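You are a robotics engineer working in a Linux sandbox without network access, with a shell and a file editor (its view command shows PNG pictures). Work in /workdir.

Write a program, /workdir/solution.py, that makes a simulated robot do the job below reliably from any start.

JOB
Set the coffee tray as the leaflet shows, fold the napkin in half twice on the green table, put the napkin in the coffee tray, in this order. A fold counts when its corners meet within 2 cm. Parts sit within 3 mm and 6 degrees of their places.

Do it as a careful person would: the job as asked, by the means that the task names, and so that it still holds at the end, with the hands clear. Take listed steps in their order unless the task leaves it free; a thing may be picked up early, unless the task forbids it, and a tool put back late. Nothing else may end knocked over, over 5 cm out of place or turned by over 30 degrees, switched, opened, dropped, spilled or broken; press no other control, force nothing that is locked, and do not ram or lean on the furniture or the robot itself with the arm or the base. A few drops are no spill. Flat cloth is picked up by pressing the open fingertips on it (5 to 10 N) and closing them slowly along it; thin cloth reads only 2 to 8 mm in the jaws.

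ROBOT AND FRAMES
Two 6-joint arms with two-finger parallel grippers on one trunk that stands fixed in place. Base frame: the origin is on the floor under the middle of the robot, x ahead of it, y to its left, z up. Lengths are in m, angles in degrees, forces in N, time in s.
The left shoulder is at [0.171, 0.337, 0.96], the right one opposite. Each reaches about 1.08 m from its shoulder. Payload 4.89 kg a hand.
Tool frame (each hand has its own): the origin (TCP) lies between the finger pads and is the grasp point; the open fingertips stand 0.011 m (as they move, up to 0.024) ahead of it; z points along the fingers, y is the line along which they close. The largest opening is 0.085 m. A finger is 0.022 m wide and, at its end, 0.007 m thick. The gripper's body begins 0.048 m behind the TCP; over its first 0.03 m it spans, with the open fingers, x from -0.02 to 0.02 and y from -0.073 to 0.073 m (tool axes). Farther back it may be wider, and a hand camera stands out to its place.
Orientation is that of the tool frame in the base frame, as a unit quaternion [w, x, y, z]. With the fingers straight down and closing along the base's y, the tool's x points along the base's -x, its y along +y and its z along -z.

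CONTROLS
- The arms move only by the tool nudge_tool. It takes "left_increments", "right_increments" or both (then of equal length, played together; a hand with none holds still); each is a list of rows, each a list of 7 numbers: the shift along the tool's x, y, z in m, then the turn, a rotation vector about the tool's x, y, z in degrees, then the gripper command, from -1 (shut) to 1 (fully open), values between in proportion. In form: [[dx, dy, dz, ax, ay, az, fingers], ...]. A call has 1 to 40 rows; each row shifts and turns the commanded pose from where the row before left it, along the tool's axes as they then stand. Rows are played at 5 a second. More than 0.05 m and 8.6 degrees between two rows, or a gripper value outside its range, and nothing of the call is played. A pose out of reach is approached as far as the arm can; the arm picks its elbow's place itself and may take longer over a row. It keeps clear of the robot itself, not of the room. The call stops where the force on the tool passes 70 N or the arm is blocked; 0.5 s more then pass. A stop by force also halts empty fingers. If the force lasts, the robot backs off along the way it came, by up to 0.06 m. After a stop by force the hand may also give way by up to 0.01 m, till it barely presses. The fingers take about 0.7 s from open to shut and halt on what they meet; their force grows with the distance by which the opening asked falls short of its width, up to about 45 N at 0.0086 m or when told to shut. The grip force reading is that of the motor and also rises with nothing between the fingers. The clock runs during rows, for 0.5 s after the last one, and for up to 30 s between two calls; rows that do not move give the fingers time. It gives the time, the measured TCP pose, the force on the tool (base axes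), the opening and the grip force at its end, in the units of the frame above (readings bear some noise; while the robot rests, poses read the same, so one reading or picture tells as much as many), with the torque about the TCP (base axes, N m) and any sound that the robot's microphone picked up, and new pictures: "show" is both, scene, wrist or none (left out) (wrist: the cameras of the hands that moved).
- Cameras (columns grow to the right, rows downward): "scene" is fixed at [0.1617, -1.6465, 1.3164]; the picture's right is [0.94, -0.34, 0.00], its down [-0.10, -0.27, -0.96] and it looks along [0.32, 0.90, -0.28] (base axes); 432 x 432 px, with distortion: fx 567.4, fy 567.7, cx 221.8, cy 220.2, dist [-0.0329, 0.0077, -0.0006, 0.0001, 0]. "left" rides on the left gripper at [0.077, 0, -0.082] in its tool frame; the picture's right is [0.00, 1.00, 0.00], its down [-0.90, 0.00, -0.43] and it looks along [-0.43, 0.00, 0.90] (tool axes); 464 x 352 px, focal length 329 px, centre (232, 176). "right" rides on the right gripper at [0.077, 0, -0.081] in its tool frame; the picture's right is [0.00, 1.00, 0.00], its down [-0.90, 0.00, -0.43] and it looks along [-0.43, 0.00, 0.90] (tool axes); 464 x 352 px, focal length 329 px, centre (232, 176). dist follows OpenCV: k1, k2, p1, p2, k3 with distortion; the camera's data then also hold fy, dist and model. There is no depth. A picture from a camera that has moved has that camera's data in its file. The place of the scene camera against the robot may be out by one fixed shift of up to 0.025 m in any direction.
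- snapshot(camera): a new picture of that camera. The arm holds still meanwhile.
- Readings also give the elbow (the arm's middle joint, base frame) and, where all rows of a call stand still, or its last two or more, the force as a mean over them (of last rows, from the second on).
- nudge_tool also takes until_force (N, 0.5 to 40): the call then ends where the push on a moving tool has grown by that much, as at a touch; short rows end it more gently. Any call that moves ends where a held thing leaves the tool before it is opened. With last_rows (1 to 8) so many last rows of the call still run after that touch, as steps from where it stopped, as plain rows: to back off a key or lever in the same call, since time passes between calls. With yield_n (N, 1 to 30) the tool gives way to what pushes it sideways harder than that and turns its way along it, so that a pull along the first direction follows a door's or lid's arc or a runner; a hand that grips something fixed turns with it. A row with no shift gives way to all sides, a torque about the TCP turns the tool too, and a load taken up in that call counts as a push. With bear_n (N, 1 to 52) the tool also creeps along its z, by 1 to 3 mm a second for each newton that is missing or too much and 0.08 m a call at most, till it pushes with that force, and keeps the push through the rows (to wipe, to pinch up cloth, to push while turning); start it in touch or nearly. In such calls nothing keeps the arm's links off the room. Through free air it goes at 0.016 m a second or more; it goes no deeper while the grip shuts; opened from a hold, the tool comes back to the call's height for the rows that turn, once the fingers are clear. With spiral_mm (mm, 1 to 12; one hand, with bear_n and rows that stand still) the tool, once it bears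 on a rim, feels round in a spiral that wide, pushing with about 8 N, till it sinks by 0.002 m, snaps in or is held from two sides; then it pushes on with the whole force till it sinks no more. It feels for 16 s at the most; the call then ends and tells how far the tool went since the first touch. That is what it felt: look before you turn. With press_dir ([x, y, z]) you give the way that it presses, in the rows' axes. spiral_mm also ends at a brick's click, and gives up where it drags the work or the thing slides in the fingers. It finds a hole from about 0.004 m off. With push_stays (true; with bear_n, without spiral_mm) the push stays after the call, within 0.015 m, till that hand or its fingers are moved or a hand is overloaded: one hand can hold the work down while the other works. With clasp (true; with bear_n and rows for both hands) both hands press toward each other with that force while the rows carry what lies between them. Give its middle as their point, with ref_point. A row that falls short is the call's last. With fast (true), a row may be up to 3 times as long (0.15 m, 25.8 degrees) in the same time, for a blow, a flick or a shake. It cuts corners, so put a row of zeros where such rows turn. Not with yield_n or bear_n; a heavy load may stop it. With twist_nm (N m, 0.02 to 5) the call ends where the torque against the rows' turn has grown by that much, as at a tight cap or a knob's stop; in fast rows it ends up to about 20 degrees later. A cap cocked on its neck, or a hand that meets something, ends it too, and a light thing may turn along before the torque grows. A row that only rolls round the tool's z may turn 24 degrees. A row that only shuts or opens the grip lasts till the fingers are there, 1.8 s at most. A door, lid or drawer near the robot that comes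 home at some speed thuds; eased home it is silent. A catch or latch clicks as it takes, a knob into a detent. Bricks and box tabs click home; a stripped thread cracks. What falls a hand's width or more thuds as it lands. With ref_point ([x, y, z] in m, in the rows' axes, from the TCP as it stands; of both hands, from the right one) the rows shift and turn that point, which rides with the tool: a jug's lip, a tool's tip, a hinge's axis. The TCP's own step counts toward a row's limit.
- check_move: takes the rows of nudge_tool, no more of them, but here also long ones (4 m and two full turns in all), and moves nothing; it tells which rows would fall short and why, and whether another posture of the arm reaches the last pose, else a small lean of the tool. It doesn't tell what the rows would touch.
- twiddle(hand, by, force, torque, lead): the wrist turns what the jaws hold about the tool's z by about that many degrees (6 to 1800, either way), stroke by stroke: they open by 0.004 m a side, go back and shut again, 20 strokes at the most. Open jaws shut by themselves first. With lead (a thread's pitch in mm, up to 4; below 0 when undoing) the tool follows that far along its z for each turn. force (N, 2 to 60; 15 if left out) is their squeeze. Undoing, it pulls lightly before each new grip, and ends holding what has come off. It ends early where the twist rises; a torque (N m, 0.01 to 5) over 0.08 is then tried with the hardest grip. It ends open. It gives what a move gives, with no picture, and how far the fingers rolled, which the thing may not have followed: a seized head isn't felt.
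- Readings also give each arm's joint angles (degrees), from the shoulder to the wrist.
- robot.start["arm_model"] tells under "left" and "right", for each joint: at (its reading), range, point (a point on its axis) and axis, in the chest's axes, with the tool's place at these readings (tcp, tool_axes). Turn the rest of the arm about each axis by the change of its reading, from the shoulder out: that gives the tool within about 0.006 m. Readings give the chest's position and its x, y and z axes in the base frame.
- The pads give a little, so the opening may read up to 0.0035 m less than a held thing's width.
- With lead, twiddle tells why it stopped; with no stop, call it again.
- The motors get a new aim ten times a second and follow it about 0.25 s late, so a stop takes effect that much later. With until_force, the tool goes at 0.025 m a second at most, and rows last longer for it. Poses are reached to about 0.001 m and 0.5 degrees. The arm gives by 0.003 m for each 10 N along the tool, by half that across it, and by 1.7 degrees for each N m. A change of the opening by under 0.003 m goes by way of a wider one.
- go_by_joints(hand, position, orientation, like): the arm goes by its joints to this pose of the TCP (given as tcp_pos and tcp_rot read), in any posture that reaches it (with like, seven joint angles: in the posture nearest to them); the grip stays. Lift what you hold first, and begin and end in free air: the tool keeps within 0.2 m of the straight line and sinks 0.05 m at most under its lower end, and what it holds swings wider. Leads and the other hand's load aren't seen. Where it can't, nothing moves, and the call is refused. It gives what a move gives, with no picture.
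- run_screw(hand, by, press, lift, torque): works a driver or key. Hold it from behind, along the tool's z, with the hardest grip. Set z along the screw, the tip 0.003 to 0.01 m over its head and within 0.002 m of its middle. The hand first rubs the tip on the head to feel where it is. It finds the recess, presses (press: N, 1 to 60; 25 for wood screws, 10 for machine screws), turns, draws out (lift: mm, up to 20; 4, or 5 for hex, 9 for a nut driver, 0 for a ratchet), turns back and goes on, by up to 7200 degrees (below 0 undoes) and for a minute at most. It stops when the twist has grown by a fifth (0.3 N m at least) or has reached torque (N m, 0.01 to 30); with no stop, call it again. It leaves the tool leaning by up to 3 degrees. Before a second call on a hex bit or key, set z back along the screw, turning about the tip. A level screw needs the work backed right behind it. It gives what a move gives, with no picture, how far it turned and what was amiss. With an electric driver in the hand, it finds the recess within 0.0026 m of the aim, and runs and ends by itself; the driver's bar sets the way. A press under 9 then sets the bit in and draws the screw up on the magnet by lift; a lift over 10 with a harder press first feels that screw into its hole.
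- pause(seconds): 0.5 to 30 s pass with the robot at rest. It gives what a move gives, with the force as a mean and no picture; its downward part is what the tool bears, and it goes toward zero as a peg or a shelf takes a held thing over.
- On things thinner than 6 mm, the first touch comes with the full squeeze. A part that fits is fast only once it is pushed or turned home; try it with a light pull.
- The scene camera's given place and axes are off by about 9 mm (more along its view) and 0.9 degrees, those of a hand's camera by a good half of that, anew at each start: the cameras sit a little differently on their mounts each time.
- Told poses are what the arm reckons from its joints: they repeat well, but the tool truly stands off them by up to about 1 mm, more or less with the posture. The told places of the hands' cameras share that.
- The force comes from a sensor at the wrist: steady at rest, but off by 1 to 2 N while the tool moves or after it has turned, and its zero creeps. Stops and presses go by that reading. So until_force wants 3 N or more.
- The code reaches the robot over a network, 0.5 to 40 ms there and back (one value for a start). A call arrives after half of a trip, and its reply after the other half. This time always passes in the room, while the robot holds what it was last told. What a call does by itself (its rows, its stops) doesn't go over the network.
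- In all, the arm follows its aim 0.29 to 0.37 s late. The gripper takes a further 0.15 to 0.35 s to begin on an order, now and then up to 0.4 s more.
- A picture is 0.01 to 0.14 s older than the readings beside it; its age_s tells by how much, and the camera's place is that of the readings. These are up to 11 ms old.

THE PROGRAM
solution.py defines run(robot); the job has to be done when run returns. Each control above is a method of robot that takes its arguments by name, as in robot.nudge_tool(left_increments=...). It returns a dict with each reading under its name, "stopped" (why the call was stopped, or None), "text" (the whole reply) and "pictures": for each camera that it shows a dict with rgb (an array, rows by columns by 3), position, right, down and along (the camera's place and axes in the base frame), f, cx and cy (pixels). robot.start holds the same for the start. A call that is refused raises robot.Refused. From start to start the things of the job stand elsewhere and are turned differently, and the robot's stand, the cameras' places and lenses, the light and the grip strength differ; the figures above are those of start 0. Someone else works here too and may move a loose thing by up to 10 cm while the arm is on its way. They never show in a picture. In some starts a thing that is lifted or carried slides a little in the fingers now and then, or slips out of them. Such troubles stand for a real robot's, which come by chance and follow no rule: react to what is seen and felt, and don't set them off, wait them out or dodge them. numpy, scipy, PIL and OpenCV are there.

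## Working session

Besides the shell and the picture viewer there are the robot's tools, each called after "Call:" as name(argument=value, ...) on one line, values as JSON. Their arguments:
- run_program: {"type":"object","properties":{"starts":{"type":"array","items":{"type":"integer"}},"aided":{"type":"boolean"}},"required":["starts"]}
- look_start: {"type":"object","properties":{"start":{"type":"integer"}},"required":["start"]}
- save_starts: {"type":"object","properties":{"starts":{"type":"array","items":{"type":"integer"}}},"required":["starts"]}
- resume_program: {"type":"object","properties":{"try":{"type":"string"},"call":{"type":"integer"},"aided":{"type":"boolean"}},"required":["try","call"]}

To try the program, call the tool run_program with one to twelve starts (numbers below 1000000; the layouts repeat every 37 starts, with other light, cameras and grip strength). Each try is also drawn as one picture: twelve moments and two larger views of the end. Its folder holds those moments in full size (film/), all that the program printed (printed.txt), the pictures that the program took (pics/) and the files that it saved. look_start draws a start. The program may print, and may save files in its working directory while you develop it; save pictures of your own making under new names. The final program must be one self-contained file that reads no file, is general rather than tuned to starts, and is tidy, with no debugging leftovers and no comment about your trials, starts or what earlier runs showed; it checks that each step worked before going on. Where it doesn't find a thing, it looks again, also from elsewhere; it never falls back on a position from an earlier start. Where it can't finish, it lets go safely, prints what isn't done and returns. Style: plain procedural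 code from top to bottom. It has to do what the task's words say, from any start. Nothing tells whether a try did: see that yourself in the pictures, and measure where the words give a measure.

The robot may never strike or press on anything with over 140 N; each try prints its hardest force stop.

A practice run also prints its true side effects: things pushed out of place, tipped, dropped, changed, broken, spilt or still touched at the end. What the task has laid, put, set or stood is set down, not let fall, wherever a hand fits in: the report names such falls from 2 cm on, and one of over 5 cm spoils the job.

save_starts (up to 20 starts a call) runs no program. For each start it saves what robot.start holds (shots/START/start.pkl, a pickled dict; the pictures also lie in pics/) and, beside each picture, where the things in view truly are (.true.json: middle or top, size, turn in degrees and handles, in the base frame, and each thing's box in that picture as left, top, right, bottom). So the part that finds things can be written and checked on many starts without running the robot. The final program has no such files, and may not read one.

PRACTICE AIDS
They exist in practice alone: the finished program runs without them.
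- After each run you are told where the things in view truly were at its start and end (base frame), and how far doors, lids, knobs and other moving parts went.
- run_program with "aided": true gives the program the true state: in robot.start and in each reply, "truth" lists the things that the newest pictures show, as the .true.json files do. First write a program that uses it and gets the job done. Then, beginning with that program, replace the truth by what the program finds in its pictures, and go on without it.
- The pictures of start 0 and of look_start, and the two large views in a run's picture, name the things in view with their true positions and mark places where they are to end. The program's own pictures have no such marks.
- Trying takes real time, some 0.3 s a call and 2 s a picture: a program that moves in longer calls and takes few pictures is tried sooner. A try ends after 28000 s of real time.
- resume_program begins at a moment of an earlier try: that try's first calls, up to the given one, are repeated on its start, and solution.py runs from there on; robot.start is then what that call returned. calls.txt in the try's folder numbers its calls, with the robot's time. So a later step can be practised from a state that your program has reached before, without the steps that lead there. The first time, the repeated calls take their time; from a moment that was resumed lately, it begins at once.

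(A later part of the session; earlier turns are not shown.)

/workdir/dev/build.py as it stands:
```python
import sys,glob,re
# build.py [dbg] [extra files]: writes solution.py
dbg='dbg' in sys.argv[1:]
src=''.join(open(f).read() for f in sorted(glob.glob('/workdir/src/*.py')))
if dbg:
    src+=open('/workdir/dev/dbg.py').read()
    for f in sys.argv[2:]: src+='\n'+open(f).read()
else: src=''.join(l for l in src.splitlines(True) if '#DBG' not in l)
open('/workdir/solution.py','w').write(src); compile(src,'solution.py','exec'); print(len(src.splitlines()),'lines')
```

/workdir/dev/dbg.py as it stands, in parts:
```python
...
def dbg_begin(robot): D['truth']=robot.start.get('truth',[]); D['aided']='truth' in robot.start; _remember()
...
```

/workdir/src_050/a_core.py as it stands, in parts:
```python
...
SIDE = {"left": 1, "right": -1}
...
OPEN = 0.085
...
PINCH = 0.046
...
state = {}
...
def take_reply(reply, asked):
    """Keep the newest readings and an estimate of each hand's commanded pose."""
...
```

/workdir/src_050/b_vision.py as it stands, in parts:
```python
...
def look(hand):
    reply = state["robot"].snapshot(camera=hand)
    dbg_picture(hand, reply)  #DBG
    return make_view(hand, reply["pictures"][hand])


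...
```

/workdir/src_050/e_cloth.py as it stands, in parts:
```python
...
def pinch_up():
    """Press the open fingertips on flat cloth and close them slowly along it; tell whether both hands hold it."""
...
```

View /workdir/runs/050_start154/film.png

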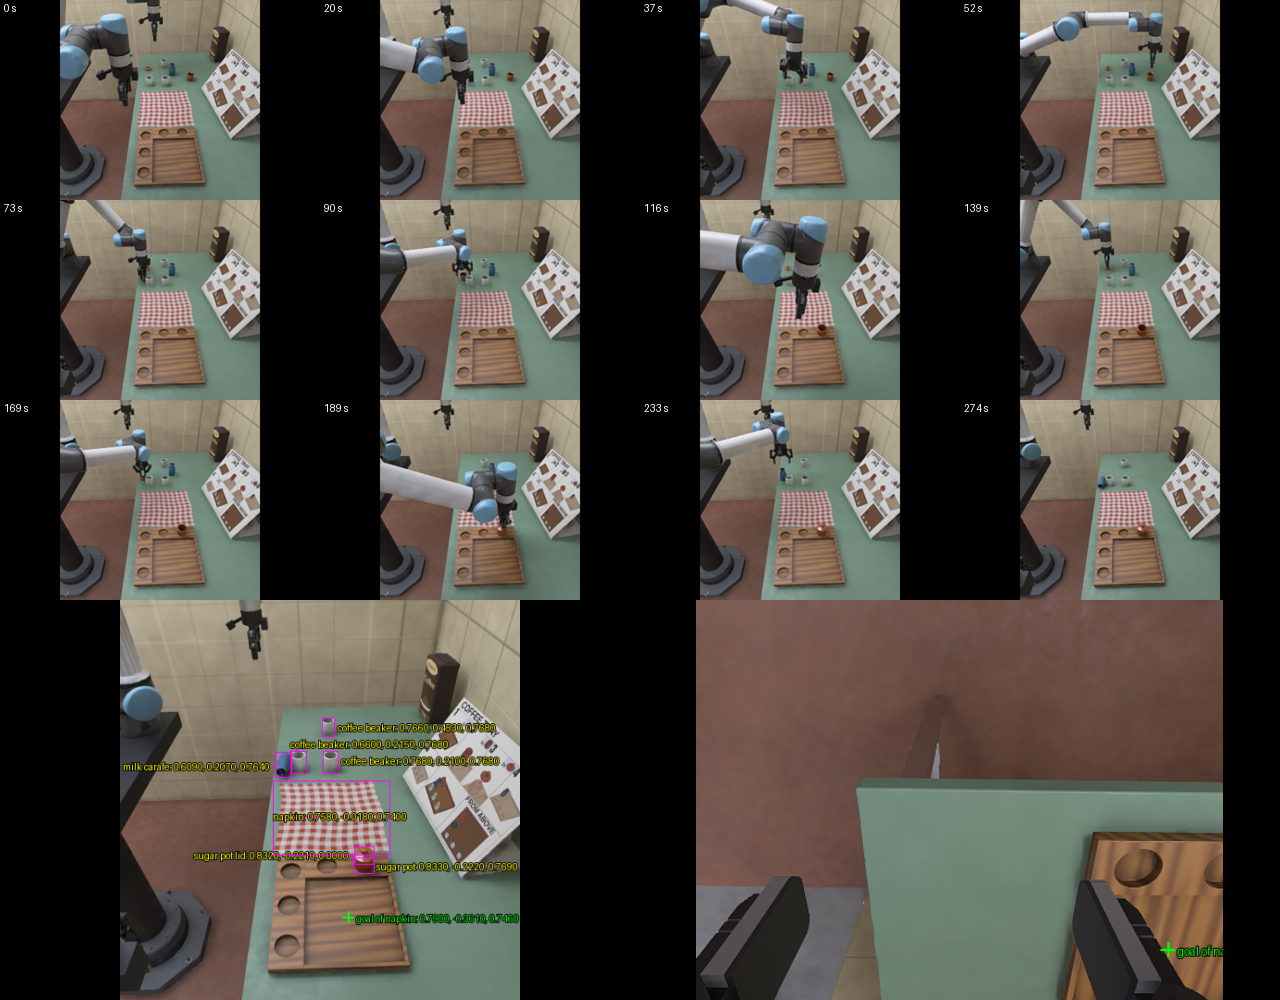

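```bash
cd /workdir && cat > dev/x_p151.py <<'E'
def run(robot):
    state.update(robot=robot, pose={}, green={}, loose=[], placed=[], grip={hand: PINCH for hand in SIDE}, mount={hand: np.zeros(6) for hand in SIDE},edge=.585,tray=np.array([.76,-.431,0]))
    take_reply(robot.start, {}); dbg_begin(robot)
    dbg({k:v for k,v in robot.start.items() if k not in('pictures','truth','arm_model','text')})
    old=globals()['dbg_call']
    def both(a,o):
        old(a,o); dbg('      TEXT',state['reply']['text'][:260].replace('\n',' '))
    globals()['dbg_call']=both
    r=pinch_up()
    look('left'); look('right'); robot.snapshot(camera='scene')
E
python dev/build.py dbg dev/x_p151.py; grep -B12 -A3 "RES pinch" runs/049_start22/log.txt | cut -c1-200
```

```text
1586 lines
  #37 picture right
RES cloth #37 ([[999, 999], [98, -137], [402, -166], [999, 999]], [999, 305, 999, 999]) true ([[119, 163, 1], [97, -139, 1], [400, -166, 1], [421, 135, 1]], 433, 0.743)
  #38 62.8 left [0.8467 0.1358 0.7661] -> [0.8469, 0.136, 0.7656] [0.9, 2.0, 3.8] 0.0459 0.0 
  #38 62.8 right [ 0.8261 -0.1364  0.7661] -> [0.8258, -0.1375, 0.7661] [1.2, -1.2, -2.5] 0.0459 0.0 
  #39 64.5 left [0.8468 0.1359 0.766 ] -> [0.8464, 0.1362, 0.7635] [0.8, 1.9, 4.6] 0.0459 0.1 {'bear_n': 6.35}
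  #39 64.5 right [ 0.826  -0.1368  0.7661] -> [0.8265, -0.1374, 0.762] [-0.8, -1.5, 7.1] 0.0462 1.5 {'bear_n': 6.35}
  #40 74.2 left [0.8464 0.1362 0.7635] -> [0.8464, 0.1361, 0.7658] [1.4, 1.7, 5.9] 0.002 33.5 {'bear_n': 6.35}
  #40 74.2 right [ 0.8265 -0.1374  0.762 ] -> [0.826, -0.137, 0.7645] [-0.3, -1.8, 6.7] 0.002 33.8 {'bear_n': 6.35}
  #41 75.7 left [0.8464 0.1361 0.7683] -> [0.8465, 0.1362, 0.7671] [1.2, 1.6, 3.1] 0.002 34.1 
  #41 75.7 right [ 0.826 -0.137  0.767] -> [0.8261, -0.1369, 0.7646] [0.6, -1.7, 1.3] 0.002 33.7 
  #42 77.5 left [0.8464 0.1361 0.7799] -> [0.8463, 0.136, 0.779] [0.7, 1.4, 2.8] 0.002 34.0 
  #42 77.5 right [ 0.8261 -0.1369  0.7766] -> [0.8259, -0.1368, 0.7749] [1.8, -0.9, -3.1] 0.002 33.8 
RES pinch [0.002, 0.002]
  #43 79.4 left [0.8464 0.1361 0.8996] -> [0.8468, 0.1357, 0.8989] [0.6, 2.3, 3.4] 0.002 33.8 
  #43 79.4 right [ 0.8259 -0.1368  0.8949] -> [0.8263, -0.1377, 0.8946] [1.6, -1.1, -3.7] 0.002 34.0 
  #44 81.7 left [0.8515 0.1365 0.9536] -> [0.852, 0.1362, 0.953] [1.4, 1.7, 3.2] 0.002 33.5 
```

Call:
resume_program(try="050_start151", call=208, aided=true)

```text
start 151: the program ran to its end; ended at 439 s after 8 calls; force stops 0; side effects: ct napkin is still touched; picture: runs/051_start151/film.png
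truly, at the start (base frame, m): coffee beaker middle [0.668, 0.148, 0.768], turned -173.0 degrees; coffee beaker middle [0.815, 0.132, 0.768], turned 20.0 degrees; coffee beaker middle [0.705, 0.28, 0.768], turned 98.0 degrees; sugar pot middle [0.884, 0.322, 0.763], turned -67.0 degrees; sugar pot lid middle [0.781, 0.395, 0.755], turned 24.0 degrees; milk carafe middle [0.936, 0.145, 0.783], turned -100.0 degrees; napkin middle [0.822, -0.111, 0.74], its own corners [[0.656, 0.036, 0.741], [0.675, -0.266, 0.741], [0.978, -0.253, 0.741], [0.959, 0.049, 0.741]], 100% lying open; green table top [0.935, -0.12, 0.74], turned -90.0 degrees; coffee tray top [0.791, -0.461, 0.746], turned -90.0 degrees; coffee tray middle [0.76, -0.43, 0.749], turned -90.0 degrees
truly, at the end (base frame, m): coffee beaker middle [0.657, -0.336, 0.774], turned 151.0 degrees; coffee beaker middle [0.657, -0.431, 0.774], turned -17.0 degrees; coffee beaker middle [0.658, -0.527, 0.774], turned 50.0 degrees; sugar pot middle [0.835, -0.323, 0.769], turned -128.0 degrees; sugar pot lid middle [0.836, -0.323, 0.8], turned -40.0 degrees; milk carafe middle [0.745, -0.323, 0.789], turned -148.0 degrees; napkin middle [0.823, -0.117, 0.742], its own corners [[0.657, 0.023, 0.741], [0.702, -0.275, 0.741], [0.957, -0.265, 0.741], [0.961, 0.038, 0.741]], 98% lying open; green table top [0.935, -0.12, 0.74], turned -90.0 degrees; coffee tray top [0.791, -0.462, 0.746], turned -90.0 degrees; coffee tray middle [0.76, -0.431, 0.749], turned -90.0 degrees; leaflet middle [1.11, -0.176, 0.873], turned -75.0 degrees
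```

```bash
cd /workdir && cut -c1-900 runs/051*/log.txt
```

```text
{'stopped': None, 'time': 426.5, 'left_tcp_pos': [0.8087, 0.0267, 0.9105], 'left_tcp_rot': [-0.001, 0.729, -0.685, -0.001], 'left_ft_force': [4.2, 3.0, 19.6], 'left_moment': [-0.57, 0.65, 0.06], 'left_gripper_width': 0.0464, 'left_grasp_force': 0.0, 'left_joint angles': [18.6, 54.7, 0.0, 43.0, 97.6, 90.1, 112.2], 'left_elbow': [0.3869, 0.3031, 1.2048], 'right_tcp_pos': [0.8258, -0.2455, 0.9097], 'right_tcp_rot': [-0.002, 0.684, 0.729, -0.001], 'right_ft_force': [1.1, -1.4, -1.1], 'right_moment': [0.22, 0.23, 0.02], 'right_gripper_width': 0.0456, 'right_grasp_force': 0.2, 'right_joint angles': [3.0, 44.6, 0.0, 61.7, 106.1, 89.9, 89.4], 'right_elbow': [0.3579, -0.397, 1.2621], 'chest position': [0.0002, 0.0001, 0.9599], 'chest axes': [[1.0, 0.0, 0.0], [0.0, 1.0, 0.0], [0.0, 0.0, 1.0]], 'taken': ''}
  #1 429.1 left [0.8087 0.0267 0.7661] -> [0.8098, 0.0262, 0.7669] [4.0, 2.0, 19.7] 0.0464 0.0 
  #1 429.1 right [ 0.8258 -0.2455  0.7661] -> [0.8262, -0.2454, 0.7665] [1.5, -1.3, -0.9] 0.0456 0.1 
      TEXT time: 429.1 left_tcp_pos: [0.8098, 0.0262, 0.7669] left_tcp_rot: [-0.001, 0.728, -0.685, -0.001] left_ft_force: [4.0, 2.0, 19.7] left_moment: [-0.44, 0.61, 0.07] left_gripper_width: 0.0464 left_grasp_force: 0.0 left_joint angles: [18.6, 61.9, 0.0, 50.8, 112.6,
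  #2 430.8 left [0.8091 0.0265 0.7664] -> [0.8091, 0.0262, 0.7725] [4.5, 2.4, 19.9] 0.0464 0.2 {'bear_n': 15.25}
  #2 430.8 right [ 0.8259 -0.2455  0.7663] -> [0.827, -0.2453, 0.7629] [-1.4, -1.8, 14.4] 0.0467 3.7 {'bear_n': 15.25}
      TEXT time: 430.8 left_tcp_pos: [0.8091, 0.0262, 0.7725] left_tcp_rot: [-0.001, 0.728, -0.685, -0.001] left_ft_force: [4.5, 2.4, 19.9] left_mean force: [4.41, 2.38, 19.5] left_moment: [-0.5, 0.67, 0.05] left_gripper_width: 0.0464 left_grasp_force: 0.2 left_joint ang
  #3 435.5 left [0.8091 0.0262 0.7725] -> [0.8092, 0.0266, 0.7893] [4.0, 2.2, 19.2] 0.0 35.3 {'bear_n': 15.25}
  #3 435.5 right [ 0.827  -0.2453  0.7629] -> [0.8274, -0.245, 0.7655] [-1.3, -1.8, 14.1] 0.0021 44.0 {'bear_n': 15.25}
      TEXT time: 435.5 left_tcp_pos: [0.8092, 0.0266, 0.7893] left_tcp_rot: [-0.001, 0.728, -0.685, 0.001] left_ft_force: [4.0, 2.2, 19.2] left_mean force: [4.39, 2.42, 19.25] left_moment: [-0.45, 0.6, 0.05] left_gripper_width: 0.0 left_grasp_force: 35.3 left_joint angle
  #4 437.0 left [0.8092 0.0266 0.7918] -> [0.8089, 0.0265, 0.7918] [4.3, 2.4, 19.2] 0.0 35.6 
  #4 437.0 right [ 0.8274 -0.245   0.768 ] -> [0.8274, -0.245, 0.7655] [0.3, -1.6, 10.2] 0.0021 44.5 
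      TEXT time: 437.0 left_tcp_pos: [0.8089, 0.0265, 0.7918] left_tcp_rot: [0.0, 0.728, -0.685, 0.0] left_ft_force: [4.3, 2.4, 19.2] left_mean force: [4.33, 2.51, 19.09] left_moment: [-0.48, 0.65, 0.05] left_gripper_width: 0.0 left_grasp_force: 35.6 left_joint angles: [
  #5 438.9 left [0.8091 0.0266 0.8038] -> [0.8094, 0.0261, 0.8029] [4.3, 2.2, 19.2] 0.0 35.5 
  #5 438.9 right [ 0.8274 -0.245   0.7775] -> [0.8261, -0.245, 0.7714] [0.8, -1.5, -1.6] 0.0021 43.6 
      TEXT time: 438.9 left_tcp_pos: [0.8094, 0.0261, 0.8029] left_tcp_rot: [0.0, 0.728, -0.685, 0.0] left_ft_force: [4.3, 2.2, 19.2] left_moment: [-0.45, 0.65, 0.06] left_gripper_width: 0.0 left_grasp_force: 35.5 left_joint angles: [18.6, 59.5, 0.0, 49.9, 109.5, 90.0, 1
RES pinch [0.0, 0.0021]
  #6 picture left
  #7 picture right
```

```bash
cd /workdir && cat > dev/t42.py <<'E'
import re,glob,numpy as np
pat=re.compile(r'#(\d+) ([\d.]+) (\w+) \[[^\]]*\] -> \[([^\]]*)\] \[([^\]]*)\] ([\d.]+) ([\d.]+)')
for f in sorted(glob.glob('runs/0[2-4]*/log.txt')):
    out={}
    for l in open(f):
        m=pat.search(l)
        if not m: continue
        p=np.array(eval(m[4])); F=np.array(eval(m[5]))
        if p[2]>.86 and abs(F[2])>5.5: out.setdefault(m[3],[]).append((int(m[1]),p.round(2).tolist(),F[2]))
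    for h,v in out.items(): print(f[5:-8],h,len(v),max(v,key=lambda e:abs(e[2])),v[0][0],v[-1][0])
E
python dev/t42.py | tail -60
```

```text
022_start13 left 1 (27, [0.87, 0.07, 0.94], np.float64(5.9)) 27 27
022_start2 left 1 (27, [0.75, 0.04, 0.94], np.float64(6.0)) 27 27
022_start4 right 1 (14, [0.71, 0.04, 0.94], np.float64(-6.3)) 14 14
024_start2 left 1 (27, [0.75, 0.04, 0.94], np.float64(6.0)) 27 27
024_start4 right 1 (14, [0.71, 0.04, 0.94], np.float64(-6.4)) 14 14
025_start4 right 7 (62, [0.61, 0.01, 0.9], np.float64(7.4)) 14 68
026_start13 left 1 (27, [0.87, 0.07, 0.94], np.float64(6.3)) 27 27
026_start2 left 6 (62, [0.55, 0.12, 0.87], np.float64(-7.0)) 27 73
027_start2 left 6 (62, [0.57, 0.11, 0.86], np.float64(-7.2)) 27 67
028_start13 left 2 (10, [0.87, 0.2, 0.91], np.float64(5.9)) 10 17
028_start4 right 5 (9, [0.78, -0.1, 0.9], np.float64(-6.7)) 3 17
029_start16 right 9 (237, [0.74, -0.23, 0.9], np.float64(-7.0)) 14 284
029_start2 left 7 (274, [0.89, 0.18, 0.93], np.float64(6.8)) 27 290
029_start3 right 1 (282, [0.77, -0.07, 0.9], np.float64(-5.8)) 282 282
030_start13 left 2 (58, [0.68, 0.2, 0.91], np.float64(5.9)) 51 58
030_start2 left 7 (62, [0.56, 0.11, 0.86], np.float64(-7.1)) 27 73
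030_start2 right 1 (63, [0.57, 0.0, 0.86], np.float64(6.0)) 63 63
031_start1 right 2 (235, [0.66, -0.08, 0.89], np.float64(-6.5)) 235 241
031_start14 left 2 (263, [0.85, 0.04, 0.93], np.float64(6.0)) 260 263
034_start1 right 1 (65, [0.84, -0.11, 0.92], np.float64(5.8)) 65 65
034_start25 right 5 (55, [0.74, -0.47, 0.91], np.float64(8.0)) 14 108
036_start13 left 6 (290, [0.89, 0.2, 0.93], np.float64(6.8)) 27 295
036_start14 left 2 (221, [0.85, 0.04, 0.93], np.float64(6.2)) 210 221
036_start25 right 4 (282, [0.78, -0.07, 0.9], np.float64(-7.1)) 14 282
038_start13 left 1 (53, [0.89, 0.2, 0.93], np.float64(6.3)) 53 53
038_start2 left 6 (64, [0.57, 0.11, 0.86], np.float64(-7.3)) 27 75
038_start2 right 1 (65, [0.57, -0.0, 0.86], np.float64(6.1)) 65 65
042_start15 right 1 (63, [0.52, -0.05, 0.86], np.float64(6.0)) 63 63
042_start33 right 1 (65, [0.52, -0.04, 0.86], np.float64(-7.3)) 65 65
043_start2 left 6 (64, [0.56, 0.12, 0.86], np.float64(-7.1)) 27 69
043_start2 right 1 (65, [0.57, 0.0, 0.86], np.float64(6.2)) 65 65
043_start33 right 1 (63, [0.52, -0.05, 0.86], np.float64(-7.7)) 63 63
049_start13 left 2 (58, [0.67, 0.2, 0.91], np.float64(6.0)) 53 58
049_start2 left 6 (62, [0.57, 0.11, 0.86], np.float64(-6.6)) 27 73
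049_start22 left 1 (62, [0.52, 0.07, 0.86], np.float64(-5.6)) 62 62
049_start31 left 8 (52, [0.64, 0.24, 0.91], np.float64(7.7)) 27 74
049_start33 right 1 (63, [0.52, -0.04, 0.86], np.float64(-7.6)) 63 63
049_start34 right 1 (69, [0.61, -0.05, 0.9], np.float64(-5.6)) 69 69
049_start4 right 10 (69, [0.6, 0.0, 0.9], np.float64(7.1)) 14 98
049_start7 right 1 (66, [0.57, -0.04, 0.86], np.float64(5.8)) 66 66
```

```bash
cd /workdir && cat > dev/x_p154.py <<'E'
def run(robot):
    state.update(robot=robot, pose={}, green={}, loose=[], placed=[], grip={hand: OPEN for hand in SIDE}, mount={hand: np.zeros(6) for hand in SIDE},edge=.585,tray=np.array([.76,-.33,0]))
    take_reply(robot.start, {}); dbg_begin(robot)
    dbg({k:v for k,v in robot.start.items() if k not in('pictures','truth','arm_model','text')}); dbg(robot.start.get('text'))
    look('right'); dbg([t for t in D['truth'] if 'carafe' in t['name']])
    robot.snapshot(camera='scene')
E
python dev/build.py dbg dev/x_p154.py; grep -h -B3 -A3 "RES LOST" runs/0[23]*/log.txt | cut -c1-190 | head -70; cat dev/x_slip.py | head -50
```

```text
1582 lines
  stopped stopped in row 7 (left hand): the held thing left the tool; the commanded pose is now the measured one
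  #43 picture left
RES    carried #43 w 0.0 ([0.4, 1.2, 82.9], 0) 
RES LOST sugar pot stopped in row 7 (left hand): the held thing left the tool; the commanded pose is now the measured one
  #44 60.5 left [0.9237 0.5741 0.8459] -> [0.9233, 0.5739, 0.8476] [-0.8, -0.4, -0.7] 0.0616 0.0 
  #45 61.9 left [0.9233 0.5739 0.8926] -> [0.9233, 0.5739, 0.8927] [-0.6, 0.1, -0.4] 0.0616 0.0 
  #46 63.1 left [0.9233 0.5739 0.8926] -> [0.9233, 0.5739, 0.8927] [-0.8, -0.1, -0.2] 0.0851 0.0 
--
  stopped stopped in row 5 (left hand): the held thing left the tool; the commanded pose is now the measured one
  #195 picture left
RES    carried #195 w 0.0 ([3.9, -62.6, 73.2], 90) 
RES LOST beaker stopped in row 5 (left hand): the held thing left the tool; the commanded pose is now the measured one
  #196 329.1 left [0.8473 0.4107 0.8371] -> [0.8473, 0.4107, 0.8371] [-0.3, -0.4, -0.1] 0.0623 0.0 
  #197 330.5 left [0.8473 0.4107 0.8821] -> [0.8472, 0.4109, 0.8819] [0.0, 0.3, -0.8] 0.0623 0.1 
  #198 331.9 left [0.8473 0.4108 0.89  ] -> [0.8473, 0.4109, 0.8898] [-0.8, -0.2, -1.2] 0.0851 0.0 
--
  stopped stopped in row 8 (left hand): the held thing left the tool; the commanded pose is now the measured one
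  #247 picture left
RES    carried #247 w 0.0 ([-22.6, 56.2, 73.6], 90) 
RES LOST beaker stopped in row 8 (left hand): the held thing left the tool; the commanded pose is now the measured one
  #248 404.6 left [0.7329 0.3897 0.8374] -> [0.7331, 0.3913, 0.8371] [0.4, 0.5, -1.1] 0.0619 0.0 
  #249 406.0 left [0.7331 0.3913 0.8821] -> [0.733, 0.3916, 0.8821] [0.9, 0.5, -0.6] 0.0619 0.1 
  #250 407.4 left [0.7331 0.3914 0.89  ] -> [0.7331, 0.3915, 0.8898] [0.9, -0.1, -0.9] 0.0847 0.0 
--
  stopped stopped in row 7 (left hand): the held thing left the tool; the commanded pose is now the measured one
  #43 picture left
RES    carried #43 w 0.0 ([0.4, 4.7, 105.4], 0) 
RES LOST sugar pot stopped in row 7 (left hand): the held thing left the tool; the commanded pose is now the measured one
  #44 63.6 left [0.8849 0.3231 0.8684] -> [0.8848, 0.3231, 0.8686] [0.1, 0.2, 0.3] 0.0619 0.0 
  #45 65.0 left [0.8849 0.3231 0.9135] -> [0.8846, 0.3234, 0.9133] [-0.2, -0.2, -0.5] 0.0619 0.2 
  #46 66.2 left [0.8848 0.3232 0.9134] -> [0.8845, 0.3233, 0.9137] [-0.2, -0.5, 0.0] 0.0851 0.1 
--
  #41 picture right
RES    gripped #41 w 0.0474 ([4.6, 0.1, 17.6], 0) 
  #42 64.0 right [0.7296 0.2955 0.8283] -> [0.7297, 0.2955, 0.8283] [0.5, 0.8, -0.6] 0.0368 0.0 
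RES LOST beaker [0.731 0.297 0.782] None
  #43 66.0 right [0.7296 0.2955 0.8283] -> [0.7297, 0.2956, 0.8282] [0.5, 0.6, -0.5] 0.0624 0.0 
  #44 67.5 right [0.7297 0.2955 0.8733] -> [0.7295, 0.2954, 0.8732] [0.4, 0.7, -0.6] 0.0624 0.0 
  #45 69.0 right [0.7296 0.2955 0.89  ] -> [0.7295, 0.2951, 0.8899] [0.2, 0.3, -0.3] 0.0851 0.0 
--
RES    carried 0.0 #43 w 0.0473 ([3.3, 0.0, 22.3], 0) 
  #44 67.1 right [ 0.823  -0.1966  0.8271] -> [0.8057, 0.0286, 0.8284] [0.1, -0.3, -0.1] 0.0371 0.1 
  stopped stopped in row 14 (right hand): the held thing left the tool; the commanded pose is now the measured one
RES LOST sugar pot [0.8081 0.0307 0.7833] stopped in row 14 (right hand): the held thing left the tool; the commanded pose is now the measured one
  #45 68.9 right [0.8057 0.0286 0.8284] -> [0.8055, 0.0285, 0.8273] [0.4, 0.6, -0.1] 0.0615 0.0 
  #46 70.4 right [0.8056 0.0286 0.873 ] -> [0.8054, 0.0285, 0.8721] [0.1, 0.1, -0.5] 0.0615 0.0 
  #47 71.9 right [0.8055 0.0285 0.89  ] -> [0.8054, 0.0289, 0.8896] [0.6, 0.1, -1.0] 0.0853 0.1 
--
  #56 picture right
RES    gripped #56 w 0.0479 ([6.8, -0.5, 21.2], 0) 
  #57 92.3 right [0.7132 0.3217 0.8271] -> [0.7135, 0.3215, 0.8268] [0.1, 0.2, 0.0] 0.0376 0.2 
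RES LOST sugar pot [0.7149 0.3243 0.7819] None
  #58 94.7 right [0.7133 0.3216 0.827 ] -> [0.7136, 0.3215, 0.8268] [0.1, -0.3, -0.2] 0.0623 0.1 
  #59 96.1 right [0.7134 0.3216 0.8719] -> [0.7127, 0.3217, 0.8721] [0.2, -0.2, -0.1] 0.0623 0.1 
  #60 97.5 right [0.7132 0.3216 0.89  ] -> [0.7127, 0.3217, 0.8896] [-0.1, -0.3, 0.1] 0.0851 0.0 
--
RES    carried 0.0 #172 w 0.0471 ([3.8, 0.2, 17.2], 0) 
  #173 308.6 right [ 0.7452 -0.0816  0.8267] -> [0.7332, 0.0324, 0.8281] [0.0, 0.4, -0.2] 0.0372 0.0 
  stopped stopped in row 15 (right hand): the held thing left the tool; the commanded pose is now the measured one
RES LOST beaker [0.7338 0.0328 0.7833] stopped in row 15 (right hand): the held thing left the tool; the commanded pose is now the measured one
  #174 311.1 right [0.7332 0.0324 0.8281] -> [0.7337, 0.0331, 0.8275] [0.1, 0.3, -0.4] 0.0619 0.1 
  #175 312.5 right [0.7334 0.0326 0.8729] -> [0.7336, 0.0331, 0.8719] [0.2, -0.1, -0.6] 0.0619 0.0 
  #176 313.9 right [0.7335 0.0328 0.89  ] -> [0.7334, 0.0331, 0.8898] [0.1, 0.5, -0.6] 0.0851 0.1 
--
  #156 picture right
RES    gripped #156 w 0.0474 ([4.3, 0.4, 17.7], 0) 
  #157 282.7 right [0.7302 0.2952 0.8283] -> [0.7304, 0.2953, 0.8282] [0.2, 0.8, -1.0] 0.0368 0.0 
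RES LOST beaker [0.7317 0.2967 0.782 ] None
  #158 285.2 right [0.7303 0.2952 0.8283] -> [0.7304, 0.2954, 0.8281] [0.3, 0.8, -1.2] 0.0621 0.1 
  #159 286.6 right [0.7303 0.2953 0.8732] -> [0.7303, 0.2955, 0.8731] [0.1, 0.2, -0.8] 0.0621 0.1 
def run(robot):
    state.update(robot=robot, pose={}, green={}, loose=[], placed=[], grip={hand: OPEN for hand in SIDE}, mount={hand: np.zeros(6) for hand in SIDE})
    take_reply(robot.start, {}); dbg_begin(robot); h='left'; park('right')
    seen={(t['name'],*t['centre']) for t in robot.start['truth'] if t['name'] in _KIND}
    state['loose']=[dict(kind=_KIND[n],foot=np.array([x,y,.74])) for n,x,y,z in sorted(seen)]
    dead=set()
    for i in range(24):
        k=i%len(state['loose']); part=state['loose'][k]; kind=part['kind']; W=PARTS[kind]['width']
        if k in dead: continue
        mode=(i+i//6)%3; H=(.033,.053)[(i//3)%2]
        plan=plan_pick(h,part)
        if not plan: continue
        R=downward(*plan[1:]); p=hold_position(kind,part['foot'],R)
        move({h:way_to(h,p+EZ*.06,R,W+.024)},step=.048,swing=8.4)
        look(h); t=_near(part['foot'],kind)
        if not t or t['tilt']>5 or norm((t['centre']-part['foot'])[:2])>.004:
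            if t: part['foot']=at_height(t['centre'],.74)
            dbg('RES moved'); continue
        if try_move({h:[(p,None,None)]},step=.01,until_force=8): continue
        move({h:[(None,None,W-.006)]},rows=4); move({h:[(None,None,(0,W-.011,W-.006)[mode])]},rows=2)
        w0,f0=opening(h),state['reply'][h+'_grasp_force']; t0=state['reply']['time']; ph='lift'
        st=try_move({h:[(p+EZ*H,None,None)]},step=.015,hold=1)
        if not st:
            tops=obstacles(part); best=max(range(0,360,30),key=lambda a:min(.09,min(norm(tops[:,:2]-(part['foot']+direction(a)*s)[:2],1).min() for s in(.03,.06,.1)))-(stretch(h,p+direction(a)*.1,R)>.8))
            ph='carry'; st=try_move({h:[(p+EZ*H+direction(best)*s,None,None) for s in (.1,0,.1,0)]},step=.02,hold=1)
        t1=state['reply']['time']-t0; w1=opening(h)
        look(h); q,Q=pose(h); t=_near(q,kind)
        drop=t and (q[2]-t['centre'][2])-(p[2]-.74-PARTS[kind]['outline'][-1][0]/2)
        dbg('RES',i,kind,'tilt',plan[2],'mode',mode,'H',H,'w',w0,w1,'f',f0,'drop',t and round(drop*1000),'part tilt',t and t['tilt'],('LOST %s %.1fs off %s'%(ph,t1,t and _mm((t['centre']-q)[:2])) if st else ''))
        if not st: try_move({h:[(p-EZ*.004,None,None)]},step=.005,until_force=4)
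        elif t:
            part['foot']=at_height(t['centre'],.74)
            if t['tilt']>5: dead.add(k)
        move({h:[(None,None,W+.02)]},rows=2)
```

Call:
resume_program(try="050_start154", call=125, aided=true)

```text
start 154: the program ran to its end; ended at 244 s after 2 calls; force stops 0; side effects: none; picture: runs/052_start154/film.png
truly, at the start (base frame, m): coffee beaker middle [0.766, 0.453, 0.768], turned -93.0 degrees; coffee beaker middle [0.768, 0.21, 0.768], turned 80.0 degrees; coffee beaker middle [0.66, 0.215, 0.768], turned -172.0 degrees; sugar pot middle [0.944, 0.26, 0.763], turned -73.0 degrees; sugar pot lid middle [0.642, 0.415, 0.755], turned 172.0 degrees; milk carafe middle [0.821, 0.334, 0.783], turned 144.0 degrees; napkin middle [0.758, -0.018, 0.74], its own corners [[0.598, 0.136, 0.741], [0.604, -0.167, 0.741], [0.908, -0.166, 0.741], [0.902, 0.137, 0.741]], 100% lying open; green table top [0.935, -0.02, 0.74], turned -90.0 degrees; coffee tray top [0.791, -0.361, 0.746], turned -90.0 degrees; coffee tray middle [0.76, -0.33, 0.749], turned -90.0 degrees
truly, at the end (base frame, m): coffee beaker middle [0.766, 0.453, 0.768], turned -93.0 degrees; coffee beaker middle [0.768, 0.21, 0.768], turned 80.0 degrees; coffee beaker middle [0.66, 0.215, 0.768], turned -172.0 degrees; sugar pot middle [0.833, -0.222, 0.769], turned -152.0 degrees; sugar pot lid middle [0.832, -0.221, 0.8], turned 81.0 degrees; milk carafe middle [0.609, 0.207, 0.764], turned 174.0 degrees; napkin middle [0.758, -0.018, 0.74], its own corners [[0.598, 0.136, 0.741], [0.604, -0.167, 0.741], [0.908, -0.166, 0.741], [0.902, 0.137, 0.741]], 100% lying open; green table top [0.935, -0.02, 0.74], turned -90.0 degrees; coffee tray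 top [0.79, -0.361, 0.746], turned -90.0 degrees
```

```bash
cd /workdir && cut -c1-1200 runs/052*/log.txt; ls runs/052*/pics
```

```text
{'stopped': None, 'time': 243.6, 'left_tcp_pos': [0.5026, 0.6188, 1.0], 'left_tcp_rot': [-0.002, 0.003, 1.0, -0.002], 'left_ft_force': [-0.4, 1.2, -0.6], 'left_moment': [-0.18, -0.06, 0.02], 'left_gripper_width': 0.0851, 'left_grasp_force': 0.0, 'left_joint angles': [-40.2, 0.3, 0.0, 111.0, 111.1, 90.0, -40.5], 'left_elbow': [0.0661, 0.416, 1.385], 'right_tcp_pos': [0.6143, 0.2776, 0.8679], 'right_tcp_rot': [0.001, 0.715, -0.699, 0.002], 'right_ft_force': [-0.4, 0.5, -0.7], 'right_moment': [-0.08, -0.06, -0.02], 'right_gripper_width': 0.0363, 'right_grasp_force': 0.1, 'right_joint angles': [42.9, 66.4, 0.0, 26.5, 92.9, 90.2, -48.3], 'right_elbow': [0.3399, -0.1498, 1.13], "right joints allow a turn about the tool's z of": [220.0, -120.0], 'chest position': [-0.0, -0.0, 0.9601], 'chest axes': [[1.0, 0.0, 0.0], [0.0, 1.0, 0.0], [0.0, 0.0, 1.0]]}
time: 243.6
left_tcp_pos: [0.5026, 0.6188, 1.0]
left_tcp_rot: [-0.002, 0.003, 1.0, -0.002]
left_ft_force: [-0.4, 1.2, -0.6]
left_moment: [-0.18, -0.06, 0.02]
left_gripper_width: 0.0851
left_grasp_force: 0.0
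left_joint angles: [-40.2, 0.3, 0.0, 111.0, 111.1, 90.0, -40.5]
left_elbow: [0.0661, 0.416, 1.385]
right_tcp_pos: [0.6143, 0.2776, 0.8679]
right_tcp_rot: [0.001, 0.715, -0.699, 0.002]
right_ft_force: [-0.4, 0.5, -0.7]
right_moment: [-0.08, -0.06, -0.02]
right_gripper_width: 0.0363
right_grasp_force: 0.1
right_joint angles: [42.9, 66.4, 0.0, 26.5, 92.9, 90.2, -48.3]
right_elbow: [0.3399, -0.1498, 1.13]
right joints allow a turn about the tool's z of: [220.0, -120.0]
chest position: [-0.0, -0.0, 0.9601]
chest axes: [[1.0, 0.0, 0.0], [0.0, 1.0, 0.0], [0.0, 0.0, 1.0]]
  #1 picture right
[{'name': 'milk carafe', 'centre': [0.609, 0.207, 0.764], 'size': [0.048, 0.048, 0.086], 'yaw': 174.0, 'tilt': 90, 'foot_top_z': [0.731, 0.797]}]
155_right.json
155_right.png
156_scene.json
156_scene.png
```

```bash
cd /workdir; ls src dev | head -150; wc -l src/*.py
```

```text
dev:
build.py
cal.py
cases.py
crop.py
dbg.py
ds.pkl
fall.py
ids.txt
lib0.py
lib1.py
lib2.py
lib3.py
m.png
m2.png
meas.py
mont.py
mounts020.pkl
off.py
pd.pkl
pv.py
queue.txt
r19.pkl
resume.txt
sheet.py
sheet0.png
sheet1.png
sheet2.png
show.sh
sl.py
solution_037.py
solution_039.py
solution_050.py
src_v1
t1.py
t10.py
t11.py
t12.py
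t13.py
t14.py
t15.py
t16.py
t17.py
t18.py
t19.py
t2.py
t20.py
t21.py
t22.py
t23.py
t3.py
t30.py
t31.py
t32.py
t33.py
t34.py
t35.py
t36.py
t37.py
t38.py
t39.py
t4.py
t40.py
t41.py
t42.py
t5.py
t6.py
t7.py
t8.py
t9.py
trial.py
u.py
x_clamp.py
x_clamp2.py
x_cloth.py
x_cyc.py
x_drop.py
x_fall.py
x_fall2.py
x_lay.py
x_lay3.py
x_p151.py
x_p154.py
x_pinch.py
x_slip.py

src:
a_core.py
b_vision.py
c_survey.py
d_parts.py
d_right.py
e_cloth.py
z_main.py
  273 src/a_core.py
  362 src/b_vision.py
  111 src/c_survey.py
  305 src/d_parts.py
   85 src/d_right.py
  327 src/e_cloth.py
   55 src/z_main.py
 1518 total
```

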